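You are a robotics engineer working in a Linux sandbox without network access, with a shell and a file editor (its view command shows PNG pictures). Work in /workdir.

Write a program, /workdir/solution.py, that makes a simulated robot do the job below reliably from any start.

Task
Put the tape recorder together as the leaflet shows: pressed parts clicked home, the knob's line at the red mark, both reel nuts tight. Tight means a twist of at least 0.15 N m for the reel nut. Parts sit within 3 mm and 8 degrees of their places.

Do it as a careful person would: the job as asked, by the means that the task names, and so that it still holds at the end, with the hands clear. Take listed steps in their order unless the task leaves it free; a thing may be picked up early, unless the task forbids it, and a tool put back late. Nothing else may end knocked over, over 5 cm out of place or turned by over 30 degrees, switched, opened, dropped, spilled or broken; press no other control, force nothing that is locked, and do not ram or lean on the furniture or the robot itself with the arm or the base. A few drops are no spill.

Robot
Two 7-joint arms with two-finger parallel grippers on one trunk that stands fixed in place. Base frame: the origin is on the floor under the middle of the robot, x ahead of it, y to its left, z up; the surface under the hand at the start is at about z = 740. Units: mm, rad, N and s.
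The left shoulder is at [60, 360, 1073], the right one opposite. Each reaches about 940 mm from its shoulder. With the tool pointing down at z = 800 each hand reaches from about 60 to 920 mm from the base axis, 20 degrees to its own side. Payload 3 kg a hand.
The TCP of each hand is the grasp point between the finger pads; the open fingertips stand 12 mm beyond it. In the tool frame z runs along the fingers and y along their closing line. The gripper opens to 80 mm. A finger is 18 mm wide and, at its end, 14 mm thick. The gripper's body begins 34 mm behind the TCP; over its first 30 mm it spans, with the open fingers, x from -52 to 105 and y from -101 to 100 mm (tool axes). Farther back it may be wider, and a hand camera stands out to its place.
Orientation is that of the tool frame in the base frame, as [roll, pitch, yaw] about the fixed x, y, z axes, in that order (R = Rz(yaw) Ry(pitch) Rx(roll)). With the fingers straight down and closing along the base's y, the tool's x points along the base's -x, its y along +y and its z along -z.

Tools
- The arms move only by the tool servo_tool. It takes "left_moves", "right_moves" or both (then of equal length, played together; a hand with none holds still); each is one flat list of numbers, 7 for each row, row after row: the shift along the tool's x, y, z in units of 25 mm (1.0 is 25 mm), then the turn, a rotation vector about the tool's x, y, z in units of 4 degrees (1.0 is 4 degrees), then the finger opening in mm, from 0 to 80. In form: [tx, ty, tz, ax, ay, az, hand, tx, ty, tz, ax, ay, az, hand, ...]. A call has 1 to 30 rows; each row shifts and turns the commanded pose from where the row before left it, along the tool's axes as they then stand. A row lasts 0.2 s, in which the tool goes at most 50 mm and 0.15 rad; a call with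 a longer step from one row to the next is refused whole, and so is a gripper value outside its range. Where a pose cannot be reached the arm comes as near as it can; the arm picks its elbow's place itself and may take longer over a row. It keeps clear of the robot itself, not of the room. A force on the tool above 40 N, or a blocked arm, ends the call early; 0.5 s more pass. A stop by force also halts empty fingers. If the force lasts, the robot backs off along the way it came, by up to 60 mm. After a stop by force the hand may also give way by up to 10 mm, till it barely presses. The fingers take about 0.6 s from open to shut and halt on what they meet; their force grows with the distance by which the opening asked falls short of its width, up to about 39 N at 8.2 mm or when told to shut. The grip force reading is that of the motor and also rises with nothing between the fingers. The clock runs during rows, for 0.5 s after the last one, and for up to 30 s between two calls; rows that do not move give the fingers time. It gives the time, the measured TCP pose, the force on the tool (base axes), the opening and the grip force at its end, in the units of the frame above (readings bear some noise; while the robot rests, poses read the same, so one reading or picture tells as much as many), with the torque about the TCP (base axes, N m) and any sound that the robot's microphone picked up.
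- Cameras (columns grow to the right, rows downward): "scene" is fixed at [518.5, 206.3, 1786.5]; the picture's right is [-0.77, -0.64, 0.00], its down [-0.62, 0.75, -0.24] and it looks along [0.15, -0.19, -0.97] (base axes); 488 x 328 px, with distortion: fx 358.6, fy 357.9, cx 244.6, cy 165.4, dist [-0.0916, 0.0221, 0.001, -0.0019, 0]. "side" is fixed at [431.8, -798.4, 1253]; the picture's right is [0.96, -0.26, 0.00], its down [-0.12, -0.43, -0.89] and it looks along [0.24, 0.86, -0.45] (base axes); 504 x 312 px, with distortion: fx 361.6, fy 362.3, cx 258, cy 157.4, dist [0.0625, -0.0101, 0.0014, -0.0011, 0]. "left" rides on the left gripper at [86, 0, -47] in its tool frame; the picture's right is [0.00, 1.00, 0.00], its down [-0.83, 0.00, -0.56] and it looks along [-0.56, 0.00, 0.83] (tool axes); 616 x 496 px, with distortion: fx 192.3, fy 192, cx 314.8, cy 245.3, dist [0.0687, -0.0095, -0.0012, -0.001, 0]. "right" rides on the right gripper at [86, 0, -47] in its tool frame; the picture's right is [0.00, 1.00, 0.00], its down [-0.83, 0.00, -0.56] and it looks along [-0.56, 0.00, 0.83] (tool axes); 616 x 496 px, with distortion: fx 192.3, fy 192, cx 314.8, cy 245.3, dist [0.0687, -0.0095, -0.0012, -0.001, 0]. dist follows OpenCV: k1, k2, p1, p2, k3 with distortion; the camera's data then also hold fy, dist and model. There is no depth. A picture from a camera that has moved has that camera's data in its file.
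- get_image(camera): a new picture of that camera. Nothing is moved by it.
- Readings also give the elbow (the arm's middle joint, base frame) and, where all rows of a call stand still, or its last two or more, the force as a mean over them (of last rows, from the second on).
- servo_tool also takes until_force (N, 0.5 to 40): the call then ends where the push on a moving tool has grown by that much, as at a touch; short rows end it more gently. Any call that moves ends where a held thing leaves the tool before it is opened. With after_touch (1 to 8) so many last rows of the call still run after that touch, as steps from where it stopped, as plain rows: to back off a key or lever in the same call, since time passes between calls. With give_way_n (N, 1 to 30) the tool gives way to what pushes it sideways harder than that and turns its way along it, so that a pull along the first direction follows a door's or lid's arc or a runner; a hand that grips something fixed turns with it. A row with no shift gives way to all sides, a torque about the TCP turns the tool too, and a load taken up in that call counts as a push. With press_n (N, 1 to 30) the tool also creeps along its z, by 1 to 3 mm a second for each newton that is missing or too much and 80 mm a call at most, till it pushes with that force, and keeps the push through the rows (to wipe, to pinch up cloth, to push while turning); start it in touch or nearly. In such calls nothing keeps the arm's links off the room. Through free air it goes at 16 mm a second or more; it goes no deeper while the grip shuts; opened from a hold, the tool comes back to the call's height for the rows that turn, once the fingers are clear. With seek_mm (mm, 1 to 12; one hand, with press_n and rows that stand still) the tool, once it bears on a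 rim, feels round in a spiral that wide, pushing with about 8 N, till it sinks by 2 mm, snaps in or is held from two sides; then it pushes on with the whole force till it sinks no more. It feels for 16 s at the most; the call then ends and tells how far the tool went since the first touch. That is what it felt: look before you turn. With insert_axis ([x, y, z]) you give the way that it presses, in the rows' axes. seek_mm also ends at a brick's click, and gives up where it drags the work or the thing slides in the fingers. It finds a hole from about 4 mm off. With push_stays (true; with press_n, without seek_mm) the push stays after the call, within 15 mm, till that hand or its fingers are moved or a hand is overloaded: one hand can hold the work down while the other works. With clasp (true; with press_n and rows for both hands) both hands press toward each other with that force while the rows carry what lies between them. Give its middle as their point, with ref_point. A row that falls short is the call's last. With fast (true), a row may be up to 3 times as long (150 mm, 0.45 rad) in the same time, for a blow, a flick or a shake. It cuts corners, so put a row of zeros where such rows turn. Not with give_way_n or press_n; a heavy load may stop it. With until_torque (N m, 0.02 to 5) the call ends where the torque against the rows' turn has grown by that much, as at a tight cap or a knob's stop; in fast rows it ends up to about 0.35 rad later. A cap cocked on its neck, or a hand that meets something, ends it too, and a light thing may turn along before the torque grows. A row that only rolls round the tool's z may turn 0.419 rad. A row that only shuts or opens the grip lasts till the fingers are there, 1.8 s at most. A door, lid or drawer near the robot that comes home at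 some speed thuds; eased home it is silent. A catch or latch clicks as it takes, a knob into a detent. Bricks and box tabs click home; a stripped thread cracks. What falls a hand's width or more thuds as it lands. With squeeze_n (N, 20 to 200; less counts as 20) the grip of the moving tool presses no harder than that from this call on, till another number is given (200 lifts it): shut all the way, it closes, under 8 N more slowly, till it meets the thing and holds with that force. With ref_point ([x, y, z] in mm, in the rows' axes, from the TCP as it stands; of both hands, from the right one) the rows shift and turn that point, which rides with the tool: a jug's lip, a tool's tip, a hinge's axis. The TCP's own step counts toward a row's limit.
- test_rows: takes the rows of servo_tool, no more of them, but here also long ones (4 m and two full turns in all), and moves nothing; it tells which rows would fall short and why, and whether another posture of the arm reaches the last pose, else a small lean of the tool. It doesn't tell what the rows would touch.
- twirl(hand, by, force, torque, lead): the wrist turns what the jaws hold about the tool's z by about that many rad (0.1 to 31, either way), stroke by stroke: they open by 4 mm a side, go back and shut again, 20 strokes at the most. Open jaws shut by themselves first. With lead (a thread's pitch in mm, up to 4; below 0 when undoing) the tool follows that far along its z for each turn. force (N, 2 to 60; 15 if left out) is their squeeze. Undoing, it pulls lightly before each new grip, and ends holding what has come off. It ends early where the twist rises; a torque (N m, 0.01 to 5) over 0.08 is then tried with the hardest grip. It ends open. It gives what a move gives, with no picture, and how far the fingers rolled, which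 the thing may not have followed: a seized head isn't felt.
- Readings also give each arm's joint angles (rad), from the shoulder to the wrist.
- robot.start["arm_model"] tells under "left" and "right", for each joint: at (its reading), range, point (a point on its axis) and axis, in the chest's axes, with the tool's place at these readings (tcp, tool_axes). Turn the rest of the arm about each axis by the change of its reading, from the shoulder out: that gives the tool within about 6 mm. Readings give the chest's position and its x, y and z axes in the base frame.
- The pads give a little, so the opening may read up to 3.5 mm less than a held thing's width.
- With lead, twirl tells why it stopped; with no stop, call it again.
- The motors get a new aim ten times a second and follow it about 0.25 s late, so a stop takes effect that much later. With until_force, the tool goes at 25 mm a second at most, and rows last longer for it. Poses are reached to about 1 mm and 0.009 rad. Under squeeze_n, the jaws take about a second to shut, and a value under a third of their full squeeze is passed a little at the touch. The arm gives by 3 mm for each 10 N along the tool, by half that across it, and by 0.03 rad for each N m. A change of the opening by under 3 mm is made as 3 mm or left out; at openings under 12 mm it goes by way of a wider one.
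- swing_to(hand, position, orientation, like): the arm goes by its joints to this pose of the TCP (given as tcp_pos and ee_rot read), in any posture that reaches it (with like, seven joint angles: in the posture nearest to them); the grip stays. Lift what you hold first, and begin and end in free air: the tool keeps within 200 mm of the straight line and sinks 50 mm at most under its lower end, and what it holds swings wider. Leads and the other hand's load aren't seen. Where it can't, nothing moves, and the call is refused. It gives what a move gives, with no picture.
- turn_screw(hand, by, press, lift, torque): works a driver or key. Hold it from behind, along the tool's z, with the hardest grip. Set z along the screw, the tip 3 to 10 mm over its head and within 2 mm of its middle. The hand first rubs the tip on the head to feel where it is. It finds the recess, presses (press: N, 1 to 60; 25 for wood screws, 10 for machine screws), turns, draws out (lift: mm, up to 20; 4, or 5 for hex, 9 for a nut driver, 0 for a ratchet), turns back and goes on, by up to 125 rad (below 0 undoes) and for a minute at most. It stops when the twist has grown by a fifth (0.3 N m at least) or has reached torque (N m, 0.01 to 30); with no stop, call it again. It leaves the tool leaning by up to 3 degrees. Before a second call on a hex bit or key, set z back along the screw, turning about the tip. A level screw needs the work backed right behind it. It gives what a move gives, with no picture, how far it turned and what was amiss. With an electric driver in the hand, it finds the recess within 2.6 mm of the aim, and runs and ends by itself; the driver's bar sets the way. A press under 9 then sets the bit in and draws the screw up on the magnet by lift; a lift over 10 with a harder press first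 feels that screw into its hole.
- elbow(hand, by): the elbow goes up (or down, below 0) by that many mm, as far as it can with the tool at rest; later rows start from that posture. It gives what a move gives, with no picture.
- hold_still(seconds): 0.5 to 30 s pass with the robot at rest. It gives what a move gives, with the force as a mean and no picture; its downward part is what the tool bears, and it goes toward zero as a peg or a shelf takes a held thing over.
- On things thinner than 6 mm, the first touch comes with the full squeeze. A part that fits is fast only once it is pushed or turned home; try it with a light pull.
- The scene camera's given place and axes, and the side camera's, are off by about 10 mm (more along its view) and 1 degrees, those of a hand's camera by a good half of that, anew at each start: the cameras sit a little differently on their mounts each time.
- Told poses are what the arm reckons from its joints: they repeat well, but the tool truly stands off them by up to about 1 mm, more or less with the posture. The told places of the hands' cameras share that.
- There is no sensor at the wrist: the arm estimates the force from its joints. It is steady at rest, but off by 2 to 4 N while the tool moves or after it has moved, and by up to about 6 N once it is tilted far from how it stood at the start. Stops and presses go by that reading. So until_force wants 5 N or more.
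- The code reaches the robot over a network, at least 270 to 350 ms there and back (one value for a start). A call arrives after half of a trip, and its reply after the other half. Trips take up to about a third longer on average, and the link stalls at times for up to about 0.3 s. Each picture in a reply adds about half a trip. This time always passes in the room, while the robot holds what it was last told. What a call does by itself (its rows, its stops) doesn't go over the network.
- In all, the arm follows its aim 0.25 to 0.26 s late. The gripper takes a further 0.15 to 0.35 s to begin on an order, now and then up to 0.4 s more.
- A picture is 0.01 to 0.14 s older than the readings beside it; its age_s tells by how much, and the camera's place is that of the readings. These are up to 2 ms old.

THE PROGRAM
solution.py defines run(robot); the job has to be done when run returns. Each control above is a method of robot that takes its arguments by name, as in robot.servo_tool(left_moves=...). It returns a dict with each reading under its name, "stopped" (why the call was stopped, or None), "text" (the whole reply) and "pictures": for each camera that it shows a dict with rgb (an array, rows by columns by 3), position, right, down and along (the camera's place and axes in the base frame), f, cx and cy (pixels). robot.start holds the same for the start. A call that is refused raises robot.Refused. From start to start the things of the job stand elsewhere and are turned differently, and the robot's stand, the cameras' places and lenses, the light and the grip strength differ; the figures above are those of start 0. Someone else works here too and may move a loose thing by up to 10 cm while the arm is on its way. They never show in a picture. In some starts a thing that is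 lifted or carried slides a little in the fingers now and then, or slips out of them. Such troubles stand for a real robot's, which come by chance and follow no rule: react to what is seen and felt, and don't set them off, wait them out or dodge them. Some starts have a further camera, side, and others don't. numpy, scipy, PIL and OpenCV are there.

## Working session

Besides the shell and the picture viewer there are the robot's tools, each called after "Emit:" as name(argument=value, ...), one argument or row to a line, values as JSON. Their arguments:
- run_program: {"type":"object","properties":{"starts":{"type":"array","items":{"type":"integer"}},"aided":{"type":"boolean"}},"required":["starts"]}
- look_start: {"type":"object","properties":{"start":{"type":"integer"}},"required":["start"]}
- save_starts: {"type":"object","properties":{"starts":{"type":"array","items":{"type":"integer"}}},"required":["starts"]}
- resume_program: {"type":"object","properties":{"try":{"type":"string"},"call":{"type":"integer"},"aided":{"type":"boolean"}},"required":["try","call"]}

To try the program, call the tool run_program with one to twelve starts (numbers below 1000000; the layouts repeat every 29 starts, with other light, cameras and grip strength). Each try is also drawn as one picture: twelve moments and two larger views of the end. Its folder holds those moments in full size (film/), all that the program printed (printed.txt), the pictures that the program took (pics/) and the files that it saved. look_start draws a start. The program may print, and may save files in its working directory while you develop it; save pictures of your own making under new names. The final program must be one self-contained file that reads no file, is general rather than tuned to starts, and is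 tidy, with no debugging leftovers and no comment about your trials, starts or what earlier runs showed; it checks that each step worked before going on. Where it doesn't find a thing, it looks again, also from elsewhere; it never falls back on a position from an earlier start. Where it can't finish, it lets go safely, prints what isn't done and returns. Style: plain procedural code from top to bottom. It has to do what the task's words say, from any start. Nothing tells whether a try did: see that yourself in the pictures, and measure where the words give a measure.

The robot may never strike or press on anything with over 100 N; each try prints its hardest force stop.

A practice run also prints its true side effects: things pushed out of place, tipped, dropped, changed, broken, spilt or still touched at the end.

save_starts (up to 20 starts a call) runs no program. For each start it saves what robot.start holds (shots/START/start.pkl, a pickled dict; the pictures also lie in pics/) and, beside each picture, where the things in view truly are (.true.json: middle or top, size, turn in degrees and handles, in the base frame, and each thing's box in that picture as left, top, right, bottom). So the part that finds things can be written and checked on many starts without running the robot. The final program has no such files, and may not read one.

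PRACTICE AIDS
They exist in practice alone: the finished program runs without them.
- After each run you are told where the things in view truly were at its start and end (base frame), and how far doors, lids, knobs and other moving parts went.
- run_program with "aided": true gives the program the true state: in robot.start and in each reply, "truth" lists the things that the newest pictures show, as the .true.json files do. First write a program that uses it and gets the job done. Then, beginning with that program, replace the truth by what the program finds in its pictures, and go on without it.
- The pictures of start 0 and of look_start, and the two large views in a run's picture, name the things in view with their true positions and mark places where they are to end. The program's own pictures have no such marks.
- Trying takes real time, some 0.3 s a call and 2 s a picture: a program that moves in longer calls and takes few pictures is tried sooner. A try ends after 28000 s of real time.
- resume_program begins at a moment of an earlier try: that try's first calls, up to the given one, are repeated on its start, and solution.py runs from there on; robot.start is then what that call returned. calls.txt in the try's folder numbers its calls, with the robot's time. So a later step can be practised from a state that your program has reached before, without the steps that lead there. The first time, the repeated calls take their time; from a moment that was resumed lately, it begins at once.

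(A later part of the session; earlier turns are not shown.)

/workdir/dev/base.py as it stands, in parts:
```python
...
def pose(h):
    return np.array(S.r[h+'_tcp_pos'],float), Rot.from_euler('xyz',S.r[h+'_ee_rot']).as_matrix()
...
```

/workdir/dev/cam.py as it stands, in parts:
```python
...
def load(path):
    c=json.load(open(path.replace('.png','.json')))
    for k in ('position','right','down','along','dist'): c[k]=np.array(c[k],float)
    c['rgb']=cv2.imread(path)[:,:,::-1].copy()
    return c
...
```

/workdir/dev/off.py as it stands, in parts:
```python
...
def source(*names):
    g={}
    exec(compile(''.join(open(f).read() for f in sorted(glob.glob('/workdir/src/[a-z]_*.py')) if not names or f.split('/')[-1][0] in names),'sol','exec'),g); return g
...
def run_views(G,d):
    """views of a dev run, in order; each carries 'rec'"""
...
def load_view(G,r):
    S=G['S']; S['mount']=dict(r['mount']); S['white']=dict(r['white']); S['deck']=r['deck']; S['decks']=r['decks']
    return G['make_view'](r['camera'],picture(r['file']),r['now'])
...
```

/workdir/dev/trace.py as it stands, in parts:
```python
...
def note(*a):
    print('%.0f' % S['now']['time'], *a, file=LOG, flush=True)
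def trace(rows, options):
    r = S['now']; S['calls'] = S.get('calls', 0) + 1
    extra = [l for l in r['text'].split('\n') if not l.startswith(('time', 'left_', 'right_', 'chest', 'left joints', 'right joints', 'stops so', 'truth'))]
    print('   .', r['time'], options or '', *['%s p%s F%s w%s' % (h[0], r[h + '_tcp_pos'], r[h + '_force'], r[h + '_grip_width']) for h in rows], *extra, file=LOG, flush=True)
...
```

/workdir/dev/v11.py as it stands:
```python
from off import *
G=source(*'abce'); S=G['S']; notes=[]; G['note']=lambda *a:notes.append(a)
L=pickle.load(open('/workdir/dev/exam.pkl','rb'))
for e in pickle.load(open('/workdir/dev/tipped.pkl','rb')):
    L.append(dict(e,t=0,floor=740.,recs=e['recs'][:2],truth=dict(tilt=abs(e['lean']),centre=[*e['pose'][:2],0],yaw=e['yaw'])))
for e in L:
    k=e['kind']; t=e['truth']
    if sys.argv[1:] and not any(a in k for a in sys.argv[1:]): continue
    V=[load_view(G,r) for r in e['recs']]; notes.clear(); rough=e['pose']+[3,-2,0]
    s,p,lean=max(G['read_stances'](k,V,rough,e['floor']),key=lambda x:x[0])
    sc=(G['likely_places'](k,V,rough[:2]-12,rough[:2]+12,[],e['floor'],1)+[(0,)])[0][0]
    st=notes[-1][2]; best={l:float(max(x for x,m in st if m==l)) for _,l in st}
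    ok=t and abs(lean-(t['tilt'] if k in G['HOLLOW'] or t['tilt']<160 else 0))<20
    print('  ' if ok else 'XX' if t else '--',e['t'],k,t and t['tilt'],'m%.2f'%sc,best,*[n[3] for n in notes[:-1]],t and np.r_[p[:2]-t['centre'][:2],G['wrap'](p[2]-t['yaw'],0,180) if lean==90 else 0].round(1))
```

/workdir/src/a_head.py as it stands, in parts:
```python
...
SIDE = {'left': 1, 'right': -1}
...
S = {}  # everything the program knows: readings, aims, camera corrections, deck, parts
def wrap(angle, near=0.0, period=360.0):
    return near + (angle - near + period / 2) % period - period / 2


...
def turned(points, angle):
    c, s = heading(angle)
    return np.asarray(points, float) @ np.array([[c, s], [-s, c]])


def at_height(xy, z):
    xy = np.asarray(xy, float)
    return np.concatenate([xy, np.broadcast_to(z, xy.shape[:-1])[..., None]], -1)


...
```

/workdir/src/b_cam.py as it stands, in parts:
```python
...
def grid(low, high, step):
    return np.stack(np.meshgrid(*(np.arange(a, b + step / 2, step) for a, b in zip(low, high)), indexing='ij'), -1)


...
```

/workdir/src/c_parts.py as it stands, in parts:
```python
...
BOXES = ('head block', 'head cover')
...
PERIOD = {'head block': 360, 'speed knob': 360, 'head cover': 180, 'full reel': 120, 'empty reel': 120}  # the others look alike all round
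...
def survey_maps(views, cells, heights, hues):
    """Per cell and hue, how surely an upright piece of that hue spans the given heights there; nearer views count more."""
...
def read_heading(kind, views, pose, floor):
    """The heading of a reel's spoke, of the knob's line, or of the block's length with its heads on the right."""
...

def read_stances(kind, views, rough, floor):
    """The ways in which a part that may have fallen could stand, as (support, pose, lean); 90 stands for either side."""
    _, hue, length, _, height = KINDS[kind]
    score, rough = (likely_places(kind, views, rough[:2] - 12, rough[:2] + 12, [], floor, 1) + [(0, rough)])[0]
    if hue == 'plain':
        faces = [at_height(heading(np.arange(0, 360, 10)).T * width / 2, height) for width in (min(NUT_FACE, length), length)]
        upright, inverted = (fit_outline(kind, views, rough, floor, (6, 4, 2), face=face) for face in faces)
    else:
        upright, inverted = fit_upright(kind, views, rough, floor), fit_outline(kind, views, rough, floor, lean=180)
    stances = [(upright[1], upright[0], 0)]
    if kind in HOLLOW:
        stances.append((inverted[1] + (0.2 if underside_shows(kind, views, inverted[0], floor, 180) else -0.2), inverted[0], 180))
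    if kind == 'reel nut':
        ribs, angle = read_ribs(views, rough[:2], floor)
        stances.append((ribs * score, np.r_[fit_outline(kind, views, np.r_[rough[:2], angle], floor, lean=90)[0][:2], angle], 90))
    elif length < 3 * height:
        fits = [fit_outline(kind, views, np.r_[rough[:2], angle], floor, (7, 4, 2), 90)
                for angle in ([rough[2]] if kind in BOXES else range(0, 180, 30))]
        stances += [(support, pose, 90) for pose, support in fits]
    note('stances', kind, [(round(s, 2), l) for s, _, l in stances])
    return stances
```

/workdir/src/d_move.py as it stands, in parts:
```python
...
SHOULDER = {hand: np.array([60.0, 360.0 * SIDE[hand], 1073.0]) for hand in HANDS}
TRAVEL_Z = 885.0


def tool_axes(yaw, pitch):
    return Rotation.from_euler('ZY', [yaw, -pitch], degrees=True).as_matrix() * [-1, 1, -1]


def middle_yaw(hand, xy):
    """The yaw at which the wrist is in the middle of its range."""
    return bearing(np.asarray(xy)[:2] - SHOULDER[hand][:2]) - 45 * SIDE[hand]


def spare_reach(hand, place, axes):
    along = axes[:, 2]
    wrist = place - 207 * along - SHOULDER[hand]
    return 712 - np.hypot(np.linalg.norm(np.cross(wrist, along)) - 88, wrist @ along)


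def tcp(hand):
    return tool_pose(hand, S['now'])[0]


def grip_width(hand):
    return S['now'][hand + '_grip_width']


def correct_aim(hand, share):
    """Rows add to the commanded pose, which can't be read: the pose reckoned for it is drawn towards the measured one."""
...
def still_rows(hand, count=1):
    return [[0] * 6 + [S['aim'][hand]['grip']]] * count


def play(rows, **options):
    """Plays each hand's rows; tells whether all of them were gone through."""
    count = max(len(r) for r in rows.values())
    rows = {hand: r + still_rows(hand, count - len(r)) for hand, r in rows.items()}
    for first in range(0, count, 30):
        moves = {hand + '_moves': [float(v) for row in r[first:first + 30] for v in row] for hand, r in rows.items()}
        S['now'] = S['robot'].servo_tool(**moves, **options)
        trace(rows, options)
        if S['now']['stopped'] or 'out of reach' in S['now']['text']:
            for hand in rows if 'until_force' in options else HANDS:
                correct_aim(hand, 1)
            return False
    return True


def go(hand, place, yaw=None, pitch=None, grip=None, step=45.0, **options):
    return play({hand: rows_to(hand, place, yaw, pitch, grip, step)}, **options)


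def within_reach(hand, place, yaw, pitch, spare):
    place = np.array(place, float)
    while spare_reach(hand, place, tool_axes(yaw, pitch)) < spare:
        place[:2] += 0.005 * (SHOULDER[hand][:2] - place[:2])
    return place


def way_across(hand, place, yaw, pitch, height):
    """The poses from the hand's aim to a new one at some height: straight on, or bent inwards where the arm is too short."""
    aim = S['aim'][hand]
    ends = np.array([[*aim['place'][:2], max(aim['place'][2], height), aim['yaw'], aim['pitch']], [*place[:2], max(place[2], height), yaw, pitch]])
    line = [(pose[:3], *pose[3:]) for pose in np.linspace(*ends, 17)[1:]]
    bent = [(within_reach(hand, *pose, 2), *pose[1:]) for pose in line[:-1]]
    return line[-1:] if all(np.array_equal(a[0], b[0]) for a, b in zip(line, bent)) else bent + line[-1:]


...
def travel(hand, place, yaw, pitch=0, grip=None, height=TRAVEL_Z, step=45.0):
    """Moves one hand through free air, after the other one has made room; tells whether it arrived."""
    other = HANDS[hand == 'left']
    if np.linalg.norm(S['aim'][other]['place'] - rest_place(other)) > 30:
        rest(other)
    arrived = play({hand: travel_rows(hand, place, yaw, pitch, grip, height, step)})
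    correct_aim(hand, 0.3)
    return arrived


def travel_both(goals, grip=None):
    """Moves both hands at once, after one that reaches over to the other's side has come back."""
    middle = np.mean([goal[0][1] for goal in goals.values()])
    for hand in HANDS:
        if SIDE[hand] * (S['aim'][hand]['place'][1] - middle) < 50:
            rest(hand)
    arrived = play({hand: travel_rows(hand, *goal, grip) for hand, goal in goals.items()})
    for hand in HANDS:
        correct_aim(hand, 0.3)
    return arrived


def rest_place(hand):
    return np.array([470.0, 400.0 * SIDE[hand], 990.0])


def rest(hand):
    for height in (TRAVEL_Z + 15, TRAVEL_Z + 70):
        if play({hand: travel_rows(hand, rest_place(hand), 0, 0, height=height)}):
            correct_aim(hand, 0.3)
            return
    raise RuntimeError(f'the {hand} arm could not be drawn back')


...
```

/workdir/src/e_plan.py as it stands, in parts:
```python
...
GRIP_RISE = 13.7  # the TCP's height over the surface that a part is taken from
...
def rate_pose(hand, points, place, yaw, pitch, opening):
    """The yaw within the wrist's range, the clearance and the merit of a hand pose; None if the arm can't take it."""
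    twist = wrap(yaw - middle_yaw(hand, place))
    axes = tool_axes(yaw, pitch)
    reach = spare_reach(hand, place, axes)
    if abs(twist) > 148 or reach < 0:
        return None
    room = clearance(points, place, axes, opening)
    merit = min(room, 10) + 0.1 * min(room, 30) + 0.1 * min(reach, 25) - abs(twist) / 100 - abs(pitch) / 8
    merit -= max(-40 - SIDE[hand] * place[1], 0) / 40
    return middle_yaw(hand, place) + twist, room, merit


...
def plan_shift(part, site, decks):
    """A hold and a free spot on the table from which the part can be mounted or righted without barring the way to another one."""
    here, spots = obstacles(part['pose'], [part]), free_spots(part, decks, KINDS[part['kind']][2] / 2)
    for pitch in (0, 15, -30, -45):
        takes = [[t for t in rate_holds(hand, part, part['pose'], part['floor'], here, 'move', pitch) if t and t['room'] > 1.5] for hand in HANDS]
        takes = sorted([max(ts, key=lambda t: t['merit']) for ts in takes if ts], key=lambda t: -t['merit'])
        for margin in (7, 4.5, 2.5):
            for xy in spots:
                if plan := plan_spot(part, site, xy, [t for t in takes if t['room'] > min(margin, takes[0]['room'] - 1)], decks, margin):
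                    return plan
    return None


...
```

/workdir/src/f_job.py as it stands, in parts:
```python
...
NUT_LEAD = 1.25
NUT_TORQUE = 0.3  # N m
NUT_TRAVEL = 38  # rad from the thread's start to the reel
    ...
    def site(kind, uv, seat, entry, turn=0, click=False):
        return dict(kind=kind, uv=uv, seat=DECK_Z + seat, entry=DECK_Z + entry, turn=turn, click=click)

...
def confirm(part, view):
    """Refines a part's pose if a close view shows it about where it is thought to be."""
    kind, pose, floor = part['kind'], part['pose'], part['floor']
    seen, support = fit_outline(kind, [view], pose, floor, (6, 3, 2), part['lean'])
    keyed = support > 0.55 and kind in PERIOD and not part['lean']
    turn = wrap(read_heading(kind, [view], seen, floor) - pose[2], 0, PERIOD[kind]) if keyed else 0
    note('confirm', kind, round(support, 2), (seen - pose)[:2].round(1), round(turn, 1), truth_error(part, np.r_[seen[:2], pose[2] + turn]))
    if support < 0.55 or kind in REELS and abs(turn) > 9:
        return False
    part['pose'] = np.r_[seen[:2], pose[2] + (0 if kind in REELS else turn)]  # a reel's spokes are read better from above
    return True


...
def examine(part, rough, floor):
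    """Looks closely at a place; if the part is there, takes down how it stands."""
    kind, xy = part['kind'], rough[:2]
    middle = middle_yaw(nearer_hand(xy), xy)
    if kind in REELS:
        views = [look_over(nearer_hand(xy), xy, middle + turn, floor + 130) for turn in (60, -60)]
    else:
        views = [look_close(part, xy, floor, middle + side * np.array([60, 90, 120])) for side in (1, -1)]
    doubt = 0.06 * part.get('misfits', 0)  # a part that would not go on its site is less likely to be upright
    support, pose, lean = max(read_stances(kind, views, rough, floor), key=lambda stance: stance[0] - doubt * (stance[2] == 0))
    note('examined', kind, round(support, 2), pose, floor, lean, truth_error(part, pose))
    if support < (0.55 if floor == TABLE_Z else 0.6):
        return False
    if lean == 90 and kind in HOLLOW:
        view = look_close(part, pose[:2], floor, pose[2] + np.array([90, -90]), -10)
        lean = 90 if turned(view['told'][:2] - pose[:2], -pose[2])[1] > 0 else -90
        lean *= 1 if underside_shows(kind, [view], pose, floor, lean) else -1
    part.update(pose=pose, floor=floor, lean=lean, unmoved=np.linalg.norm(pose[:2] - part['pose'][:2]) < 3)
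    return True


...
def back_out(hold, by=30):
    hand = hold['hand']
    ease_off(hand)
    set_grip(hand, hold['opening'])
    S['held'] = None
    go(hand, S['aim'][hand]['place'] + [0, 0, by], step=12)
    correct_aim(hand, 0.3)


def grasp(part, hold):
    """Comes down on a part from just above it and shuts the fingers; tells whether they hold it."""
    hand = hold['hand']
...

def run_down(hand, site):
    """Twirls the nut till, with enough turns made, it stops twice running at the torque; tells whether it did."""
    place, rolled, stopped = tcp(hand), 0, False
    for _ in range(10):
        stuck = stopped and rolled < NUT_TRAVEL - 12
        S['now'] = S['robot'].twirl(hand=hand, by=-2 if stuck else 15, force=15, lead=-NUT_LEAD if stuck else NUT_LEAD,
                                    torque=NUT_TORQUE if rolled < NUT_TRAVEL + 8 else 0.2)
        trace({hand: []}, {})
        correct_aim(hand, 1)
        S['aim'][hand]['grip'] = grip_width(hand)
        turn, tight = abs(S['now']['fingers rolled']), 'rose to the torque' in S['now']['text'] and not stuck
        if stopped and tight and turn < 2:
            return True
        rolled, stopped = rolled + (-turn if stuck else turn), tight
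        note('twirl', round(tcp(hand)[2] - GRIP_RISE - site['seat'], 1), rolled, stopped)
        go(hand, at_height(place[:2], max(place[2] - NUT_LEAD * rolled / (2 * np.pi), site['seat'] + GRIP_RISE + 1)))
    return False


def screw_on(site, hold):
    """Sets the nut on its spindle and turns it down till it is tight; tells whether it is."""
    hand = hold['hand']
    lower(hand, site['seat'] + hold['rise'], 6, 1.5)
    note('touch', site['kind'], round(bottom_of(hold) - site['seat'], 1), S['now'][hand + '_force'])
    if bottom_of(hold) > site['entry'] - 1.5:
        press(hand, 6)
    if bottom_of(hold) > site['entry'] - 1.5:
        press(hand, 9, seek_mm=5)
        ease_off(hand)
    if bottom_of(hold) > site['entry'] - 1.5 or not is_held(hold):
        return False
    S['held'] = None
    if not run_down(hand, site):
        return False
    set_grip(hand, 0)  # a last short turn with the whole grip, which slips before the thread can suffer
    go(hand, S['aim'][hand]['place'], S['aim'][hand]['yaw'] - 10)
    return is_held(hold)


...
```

```bash
cd /workdir/dev; python - <<'E'
from off import *
G=source(*'abc'); S=G['S']
R=run_views(G,'/workdir/runs/025_start41')
for r in R:
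    if 370<r['t']<440 or 555<r['t']<565:
        h=r['camera']; n=r['now']; print(r['t'],h,n[h+'_tcp_pos'],np.round(np.degrees(n[h+'_ee_rot'])),n[h+'_elbow'],np.round(n[h+'_joint angles'],1))
E
awk '$1=="." && $2>420 && $2<432' ../runs/025_start41/log.txt | cut -c1-130;  awk '$1=="." && $2>550 && $2<562' ../runs/025_start41/log.txt | cut -c1-130; grep pulled ../runs/025_start41/log.txt
```

```text
371.2 left [572.0, 233.5, 794.7] [180.   0.  67.] [235.1, 208.9, 1304.0] [-2.2 -0.6  2.5  2.2  0.7  0.5 -2.2]
376.3 left [827.4, 137.9, 863.3] [180.  -0. 120.] [359.1, 232.9, 1109.0] [-2.6 -1.3  2.4  0.7  0.7  1.3 -1. ]
376.3 right [824.9, -98.5, 862.7] [ 180.   10. -120.] [341.0, -203.0, 1130.9] [-2.5 -1.2  2.4  0.9  0.9  1.1 -1.1]
395.4 left [742.1, 138.5, 930.1] [180.   0. 120.] [282.0, 199.0, 1250.9] [-2.3 -0.8  2.5  1.4  0.5  1.1 -1. ]
395.4 right [740.3, -97.5, 929.8] [ 180.   10. -120.] [261.0, -161.9, 1237.0] [-2.1 -0.9  2.2  1.5  0.9  1.1 -1.2]
399.4 left [639.8, 190.5, 929.9] [ 180.   -0. -180.] [199.0, 177.9, 1306.2] [-1.9 -0.6  2.1  2.   0.7  1.  -0.1]
399.4 right [640.3, -149.8, 929.3] [180.   0. 180.] [184.0, -130.0, 1269.2] [-1.8 -0.8  1.9  1.9  0.9  1.1 -0.2]
405.1 left [641.6, 287.9, 929.4] [-180.   -0. -174.] [213.2, 200.8, 1314.2] [-2.  -0.6  2.   2.   0.7  0.9 -0.2]
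410.1 left [571.9, 235.2, 929.5] [180.   0.  66.] [169.9, 278.1, 1369.2] [-2.  -0.2  2.2  2.3  0.3  0.7 -1.9]
416.9 left [632.5, 310.5, 795.6] [-180.   -0. -143.] [262.2, 167.9, 1243.0] [-2.1 -0.9  2.2  2.   1.   0.8  0.1]
425.4 left [572.0, 234.7, 795.8] [-180.    0.   66.] [234.8, 208.9, 1304.0] [-2.2 -0.6  2.5  2.2  0.7  0.5 -2.2]
430.6 left [733.9, 145.6, 884.7] [-180.   -0.  115.] [297.8, 230.9, 1256.1] [-2.5 -0.7  2.8  1.5  0.3  0.9 -1. ]
430.6 right [747.1, -99.9, 861.7] [-180.   -0. -120.] [290.0, -159.9, 1189.9] [-2.2 -1.   2.3  1.3  0.8  1.1 -1. ]
437.6 left [737.0, 144.5, 929.6] [180.  -0. 115.] [290.0, 240.1, 1270.9] [-2.5 -0.7  2.8  1.5  0.3  1.  -1. ]
437.6 right [746.9, -98.6, 930.3] [-180.   -0. -120.] [282.1, -172.1, 1221.1] [-2.2 -0.9  2.3  1.3  0.7  1.2 -1. ]
558.3 left [748.7, 138.4, 862.8] [-180.    0.  120.] [294.0, 173.0, 1204.2] [-2.3 -1.   2.4  1.4  0.7  1.1 -1.1]
558.3 right [746.5, -97.5, 863.3] [-180.   -0. -120.] [366.1, -359.8, 1187.1] [-0.2  1.   0.8  1.3 -0.8  1.1 -0.3]
   . 424.3  l p[572.0, 234.7, 795.8] F[-1.7, 0.6, 0.8] w80.0
   . 425.4  l p[572.0, 234.7, 795.8] F[-1.5, 0.5, 0.4] w80.0
   . 430.6  l p[733.9, 145.6, 884.7] F[-0.1, 2.0, -0.6] w26.1 r p[747.1, -99.9, 861.7] F[0.5, 2.2, 0.7] w25.5 left hand out of rea
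   . 551.8  l p[572.3, 234.2, 818.1] F[-0.1, 2.0, 0.3] w80.0
   . 553.1  l p[571.9, 234.0, 795.1] F[-0.6, 0.6, -1.0] w80.0
   . 558.3  l p[748.7, 138.4, 862.8] F[-1.0, 2.5, -1.7] w26.1 r p[746.5, -97.5, 863.3] F[-0.6, 0.3, 1.0] w25.5
   . 561.6 {'until_force': 10} l p[748.6, 138.6, 829.9] F[-1.0, 0.7, -0.4] w26.1 r p[746.6, -97.7, 828.9] F[0.3, 1.7, 1.5] w25.5
395 pulled [795.8  20.  -90.3] [797.45  20.14 -90.43]
438 pulled [797.5  20.1 -90.4] [797.29  20.09 -90.46]
480 pulled [797.3  20.1 -90.5] [797.34  20.28 -90.37]
523 pulled [797.3  20.3 -90.4] [797.47  20.01 -90.44]
576 pulled [711.5  20.  -90. ] [713.02  21.28 -89.96]
625 pulled [707.6  21.3 -90. ] [707.7   20.85 -89.82]
```

```bash
cd /workdir; python - <<'E'
def edit(p,*pairs):
    s=open(p).read()
    for a,b in pairs:
        assert s.count(a)==1,(p,a,s.count(a)); s=s.replace(a,b)
    open(p,'w').write(s)
edit('src/d_move.py',
("TRAVEL_Z = 885.0\n","""TRAVEL_Z = 885.0
INNER_REACH = 485.0  # nearer to the shoulder the upper arm stands upright, and the arm may pass into its mirrored posture
"""),
("""        if S['now']['stopped'] or 'out of reach' in S['now']['text']:
            for hand in rows if""","""        if S['now']['stopped'] or 'out of reach' in S['now']['text']:
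            if 'left the tool' in S['now']['text']:  # the fingers get time to shut, so that their opening shows it
                S['now'] = S['robot'].servo_tool(**{hand + '_moves': still_rows(hand)[0] * 4 for hand in rows})
            for hand in rows if"""),
("""    place = np.array(place, float)
    while spare_reach(hand, place, tool_axes(yaw, pitch)) < spare:
""","""    place = np.array(place, float)
    while np.linalg.norm(place[:2] - SHOULDER[hand][:2]) < INNER_REACH + 0.6 * max(place[2] - TRAVEL_Z, 0):
        place[:2] -= 0.005 * (SHOULDER[hand][:2] - place[:2])
    while spare_reach(hand, place, tool_axes(yaw, pitch)) < spare:
"""),
("straight on, or bent inwards where the arm is too short.","straight on, or bent where the arm's reach demands it."),
("""        rest(other)
    arrived = play({hand: travel_rows""","""        rest(other)
    if is_mirrored(hand) and not S['held']:
        rest(hand)
    arrived = play({hand: travel_rows"""),
("""        if SIDE[hand] * (S['aim'][hand]['place'][1] - middle) < 50:""","""        if SIDE[hand] * (S['aim'][hand]['place'][1] - middle) < 50 or is_mirrored(hand):"""),
("""    return np.array([470.0, 400.0 * SIDE[hand], 990.0])
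""","""    return np.array([610.0, 520.0 * SIDE[hand], 950.0])


def is_mirrored(hand):
    \"\"\"In its mirrored posture an arm reckons its place differently, and its elbow gets in the other one's way.\"\"\"
    return abs(S['now'][hand + '_joint angles'][2]) > 1.8


def unmirror(hand):
    joints = S['now'][hand + '_joint angles']
    try:
        S['now'] = S['robot'].swing_to(hand=hand, position=S['now'][hand + '_tcp_pos'], orientation=S['now'][hand + '_ee_rot'],
                                       like=[wrap(joints[0] + joints[2], 0, 2 * np.pi), 0.25, 0, joints[3], 0, 0.8, joints[6]])
    except S['robot'].Refused as trouble:
        print(f'The {hand} arm keeps its posture:', trouble)
    correct_aim(hand, 1)
    note('unmirror', hand, joints, S['now'][hand + '_joint angles'], S['now']['text'][-200:])
"""),
("""            correct_aim(hand, 0.3)
            return
    raise""","""            correct_aim(hand, 0.3)
            if is_mirrored(hand):
                unmirror(hand)
            return
    raise"""))
edit('src/e_plan.py',
("    if abs(twist) > 148 or reach < 0:","    if abs(twist) > 148 or reach < 0 or np.linalg.norm(place[:2] - SHOULDER[hand][:2]) < INNER_REACH:"),
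("for pitch in (0, 15, -30, -45):","for pitch in (0, 15, -30, 24, -45):"))
s=open('src/f_job.py').read()
a=s.index("def run_down"); b=s.index("def screw_on")
s=s[:a]+'''def run_down(hand, site):
    """Twirls the nut till it stops at the torque with all its turns made; tells whether it did."""
    place, rolled, early = tcp(hand), 0, 0
    for _ in range(12):
        by = -2 if early == 2 else 14 if rolled < NUT_TRAVEL else 6  # a nut that jams early is backed off a little
        S['now'] = S['robot'].twirl(hand=hand, by=by, force=15, lead=NUT_LEAD if by > 0 else -NUT_LEAD,
                                    torque=NUT_TORQUE if rolled < NUT_TRAVEL else 0.8 * NUT_TORQUE)
        trace({hand: []}, {})
        correct_aim(hand, 1)
        S['aim'][hand]['grip'] = grip_width(hand)
        rolled += np.copysign(S['now']['fingers rolled'], by)
        stopped = by > 0 and 'rose to the torque' in S['now']['text']
        note('twirl', round(tcp(hand)[2] - GRIP_RISE - site['seat'], 1), round(rolled, 1), stopped)
        yaw = middle_yaw(hand, place) + np.clip(S['aim'][hand]['yaw'] - middle_yaw(hand, place), -110, 110)
        go(hand, at_height(place[:2], max(place[2] - NUT_LEAD * rolled / (2 * np.pi), site['seat'] + GRIP_RISE + 1)), yaw)
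        if stopped and rolled > NUT_TRAVEL - 2.5:
            return True
        early = early + 1 if stopped else 0
    return False


'''+s[b:]
s=s.replace("NUT_TORQUE = 0.3 ","NUT_TORQUE = 0.25 ")
open('src/f_job.py','w').write(s)
edit('src/f_job.py',
("""    keyed = support > 0.55 and kind in PERIOD and not part['lean']
    turn = wrap(read_heading(kind, [view], seen, floor) - pose[2], 0, PERIOD[kind]) if keyed else 0
""","""    keyed = support > 0.55 and kind in PERIOD and not part['lean']
    turn = wrap((seen[2] if kind in BOXES else read_heading(kind, [view], seen, floor)) - pose[2], 0, PERIOD[kind]) if keyed else 0
"""),
("""    doubt = 0.06 * part.get('misfits', 0)  # a part that would not go on its site is less likely to be upright
""","""    doubt = 0.06 * part.get('misfits', 0) - (0 if part.get('fell') else 0.15)  # how much less likely it is to be upright
"""),
("""    S['held'] = None
    correct_aim(hand, 1)
    part['pose'] = np.r_[tcp(hand)[:2] - turned(hold['offset'], S['aim'][hand]['yaw'] - hold['turn']), 0]
""","""    S['held'] = None
    correct_aim(hand, 1)
    part.update(pose=np.r_[tcp(hand)[:2] - turned(hold['offset'], S['aim'][hand]['yaw'] - hold['turn']), 0], fell=True)
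"""),
("""    part.update(pose=pose, floor=floor, lean=lean, unmoved=np.linalg.norm(pose[:2] - part['pose'][:2]) < 3)
""","""    part.update(pose=pose, floor=floor, lean=lean, unmoved=np.linalg.norm(pose[:2] - part['pose'][:2]) < 3)
    part['fell'] = part.get('fell') or lean != 0
"""))
edit('src/c_parts.py',
("def read_stances(",'''def patch_pose(hue, views, near, floor):
    """The middle and the heading of the largest patch of a hue round a place, or that place if there is none."""
    cells = grid(near[:2] - 60, near[:2] + 60, 1.5)
    patch = ndimage.binary_closing(survey_maps(views, cells, [floor + 19], {hue})[hue] > 0.7, iterations=3)
    labels = ndimage.label(ndimage.binary_opening(patch, iterations=2))[0]
    if not labels.any():
        return near
    middle, size, angle = cv2.minAreaRect(cells[labels == np.bincount(labels[labels > 0]).argmax()].astype(np.float32))
    return np.r_[middle, angle + (90 if size[1] > size[0] else 0)]


def read_stances('''),
("""[(0, rough)])[0]
    if hue == 'plain':""","""[(0, rough)])[0]
    if kind in BOXES:
        rough = patch_pose(hue, views, rough, floor)
    if hue == 'plain':"""))
E
cd dev; python v11.py block cover; python - <<'E'
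from off import *
G=source(*'abcdef'); S=G['S']; G['note']=print
d='/workdir/runs/025_start38'; R=run_views(G,d); s=pickle.load(open(d+'/state2.pkl','rb')); S.update(s)
V=[load_view(G,r) for r in R if 470<r['t']<490]; print(G['read_stances']('head block',V,np.array([628,126,82.]),740))
part=S['sites'][0]['part']
for lean in (90,-90):
    part.update(pose=np.array([644,112,172.]),lean=lean); print(G['plan_righting'](part,[S['deck']]),G['plan_shift'](part,part['site'],[S['deck']]))
print(S['deck'],[(p['kind'],p['pose'].round()) for p in S['parts'] if p['pose'][1]>0])
E
```

```text
-- 533 head block None m0.00 {0: 0.26, 180: 0.02, 90: 0.29} [0.03 0.05] None
-- 550 head block None m0.29 {0: 0.26, 180: 0.05, 90: 0.27} [0.01 0.05] None
-- 566 head block None m0.67 {0: 0.19, 180: -0.05, 90: 0.02} [0.06 0.15] None
-- 582 head block None m0.00 {0: 0.17, 180: 0.03, 90: 0.24} [ 0.06 -0.01] None
   518 head block 0 m0.52 {0: 0.99, 180: 0.46, 90: 0.25} [0.   0.06] [4.3 0.6 0. ]
   544 head block 0 m0.52 {0: 0.96, 180: 0.46, 90: 0.23} [0.01 0.06] [4.4 0.8 0. ]
   661 head cover 180 m0.67 {0: 0.99, 180: 1.19, 90: 0.4} [1.14 0.92] [-0.1  0.   0. ]
   715 head cover 90 m0.83 {0: 0.4, 180: 0.2, 90: 0.94} [-0.08 -0.12] [ 0.  -0.3 -0.2]
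   776 head cover 0 m0.90 {0: 1.0, 180: 0.8, 90: 0.78} [0.04 0.  ] [-0.3  0.5  0. ]
   794 head cover 0 m0.91 {0: 1.0, 180: 0.8, 90: 0.77} [ 0.03 -0.01] [-0.4  0.9  0. ]
   0 head block 90 m0.25 {0: 0.36, 180: 0.2, 90: 0.96} [0.09 0.08] [ 0.1 -0.7 -0.2]
   0 head block 180 m0.23 {0: 0.71, 180: 1.14, 90: 0.46} [0.34 0.16] [ 0.1 -0.1  0. ]
   0 head block 90 m0.28 {0: 0.22, 180: 0.22, 90: 0.92} [0.1  0.07] [ 0.2 -0.7 -0. ]
   0 head block 0 m0.96 {0: 0.84, 180: 0.4, 90: 0.59} [ 0.03 -0.01] [-3.5 -2.8  0. ]
   0 head cover 90 m1.02 {0: 0.15, 180: -0.05, 90: 0.95} [-0.25  0.04] [0.5 0.1 0.2]
   0 head cover 180 m0.68 {0: 0.96, 180: 1.16, 90: 0.15} [0.71 1.  ] [ 0.6 -0.4  0. ]
   0 head cover 90 m1.03 {0: 0.22, 180: 0.02, 90: 0.78} [-0.27  0.09] [ 1.1 -0.1  0. ]
   0 head cover 0 m1.04 {0: 0.98, 180: 0.78, 90: 0.15} [-0.    0.06] [-0.   0.6  0. ]
underside head block 180 [0.12 0.14]
stances head block [(0.18, 0), (0.42, 180), (0.9, 90)]
[(0.1842286121614515, array([643.95, 114.26, 533.65]), 0), (0.41996254928735316, array([644.9 , 112.15, 171.71]), 180), (0.9027777777777778, array([644.52, 112.4 , 171.66]), 90)]
None None
None None
[710.14 -48.36 -89.82] [('empty reel', array([788., 202.,  58.])), ('reel platter', array([605., 158., -40.])), ('head block', array([644., 112., 172.])), ('pinch roller', array([629., 243.,  -0.])), ('reel nut', array([664., 175.,  -0.])), ('guide roller', array([606., 201., -90.]))]
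```

```bash
cd /workdir && ls -la . src dev && wc -l src/*.py && cat dev/build.sh
```

```text
.:
total 124
drwxr-xr-x  9 agent agent  4096 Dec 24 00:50 .
drwxr-xr-x 22 root  root   4096 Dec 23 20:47 ..
drwxr-xr-x  2 agent agent  4096 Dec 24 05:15 __pycache__
drwxr-xr-x  3 agent agent  4096 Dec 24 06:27 dev
drwxr-xr-x  2 agent agent  4096 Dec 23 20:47 pics
drwxr-xr-x 58 agent agent  4096 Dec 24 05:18 runs
drwxr-xr-x 31 agent agent  4096 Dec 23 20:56 shots
-rw-r--r--  1 agent agent 86585 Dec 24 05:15 solution.py
drwxr-xr-x  2 agent agent  4096 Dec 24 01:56 src
drwxr-xr-x  3 agent agent  4096 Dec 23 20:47 start0

dev:
total 5488
drwxr-xr-x 3 agent agent    4096 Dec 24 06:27 .
drwxr-xr-x 9 agent agent    4096 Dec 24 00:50 ..
-rw-r--r-- 1 agent agent    3731 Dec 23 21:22 base.py
-rwxr-xr-x 1 agent agent     129 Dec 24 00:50 build.sh
-rw-r--r-- 1 agent agent     696 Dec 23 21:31 cal009.npz
-rw-r--r-- 1 agent agent    3848 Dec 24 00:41 cal017.pkl
-rw-r--r-- 1 agent agent    3469 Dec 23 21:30 calib0.py
-rw-r--r-- 1 agent agent    1404 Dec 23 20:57 cam.py
-rw-r--r-- 1 agent agent   10813 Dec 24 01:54 cand0.pkl
-rw-r--r-- 1 agent agent   10615 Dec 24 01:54 cand6.pkl
-rw-r--r-- 1 agent agent     722 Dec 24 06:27 crop.py
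-rw-r--r-- 1 agent agent     648 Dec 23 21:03 crops.py
-rw-r--r-- 1 agent agent    1048 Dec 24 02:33 dry.py
-rw-r--r-- 1 agent agent  328034 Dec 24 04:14 exam.pkl
-rw-r--r-- 1 agent agent    2530 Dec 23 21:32 feat.py
-rwxr-xr-x 1 agent agent     387 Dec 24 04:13 lg.sh
-rw-r--r-- 1 agent agent 1270452 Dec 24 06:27 m.png
-rw-r--r-- 1 agent agent  831886 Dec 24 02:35 m0.png
-rw-r--r-- 1 agent agent 1081496 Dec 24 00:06 m2.png
-rw-r--r-- 1 agent agent 1678463 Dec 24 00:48 m6.png
-rw-r--r-- 1 agent agent     708 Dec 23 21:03 mont.py
-rw-r--r-- 1 agent agent     806 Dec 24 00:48 o1.txt
-rw-r--r-- 1 agent agent     882 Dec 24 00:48 o2.txt
-rw-r--r-- 1 agent agent    3509 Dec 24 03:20 off.py
-rw-r--r-- 1 agent agent     962 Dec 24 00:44 q.py
-rw-r--r-- 1 agent agent     861 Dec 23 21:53 r1.py
-rw-r--r-- 1 agent agent     745 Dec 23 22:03 r2.py
-rw-r--r-- 1 agent agent     672 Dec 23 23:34 r3.py
-rw-r--r-- 1 agent agent     757 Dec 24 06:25 st1.py
-rw-r--r-- 1 agent agent     634 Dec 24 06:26 st2.py
-rw-r--r-- 1 agent agent    2396 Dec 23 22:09 t0.py
-rw-r--r-- 1 agent agent     861 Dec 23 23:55 t1.py
-rw-r--r-- 1 agent agent  190593 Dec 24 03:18 tipped.pkl
drwxr-xr-x 2 agent agent    4096 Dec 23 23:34 tmp
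-rw-r--r-- 1 agent agent    2527 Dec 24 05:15 trace.py
-rw-r--r-- 1 agent agent     563 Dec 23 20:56 truthtab.py
-rw-r--r-- 1 agent agent     537 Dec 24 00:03 v1.py
-rw-r--r-- 1 agent agent    1626 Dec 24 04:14 v10.py
-rw-r--r-- 1 agent agent    1063 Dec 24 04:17 v11.py
-rw-r--r-- 1 agent agent    1105 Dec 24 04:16 v12.py
-rw-r--r-- 1 agent agent     952 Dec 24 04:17 v13.py
-rw-r--r-- 1 agent agent     848 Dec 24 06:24 v14.py
-rw-r--r-- 1 agent agent    1041 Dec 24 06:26 v15.py
-rw-r--r-- 1 agent agent     937 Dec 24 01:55 v2.py
-rw-r--r-- 1 agent agent     463 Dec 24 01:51 v2s.py
-rw-r--r-- 1 agent agent    2459 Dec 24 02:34 v3.py
-rw-r--r-- 1 agent agent     736 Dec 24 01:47 v4.py
-rw-r--r-- 1 agent agent    2021 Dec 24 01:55 v5.py
-rw-r--r-- 1 agent agent    1209 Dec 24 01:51 v6.py
-rw-r--r-- 1 agent agent     687 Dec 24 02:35 v7.py
-rw-r--r-- 1 agent agent    1497 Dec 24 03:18 v8.py
-rw-r--r-- 1 agent agent     773 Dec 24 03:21 v9.py
-rw-r--r-- 1 agent agent    4035 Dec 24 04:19 x_drop.py
-rw-r--r-- 1 agent agent    4869 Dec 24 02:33 x_exp.py
-rw-r--r-- 1 agent agent    1959 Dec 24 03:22 x_nut.py

src:
total 104
drwxr-xr-x 2 agent agent  4096 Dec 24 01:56 .
drwxr-xr-x 9 agent agent  4096 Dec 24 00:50 ..
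-rw-r--r-- 1 agent agent  1560 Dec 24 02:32 a_head.py
-rw-r--r-- 1 agent agent  9322 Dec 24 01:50 b_cam.py
-rw-r--r-- 1 agent agent 18333 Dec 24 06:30 c_parts.py
-rw-r--r-- 1 agent agent 10067 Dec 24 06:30 d_move.py
-rw-r--r-- 1 agent agent 13957 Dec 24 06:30 e_plan.py
-rw-r--r-- 1 agent agent 29241 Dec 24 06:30 f_job.py
   57 src/a_head.py
  184 src/b_cam.py
  324 src/c_parts.py
  229 src/d_move.py
  236 src/e_plan.py
  599 src/f_job.py
 1629 total
#!/bin/sh
cd /workdir; cat src/[a-z]_*.py dev/trace.py "$@" > solution.py; python -m py_compile solution.py && wc -l solution.py
```

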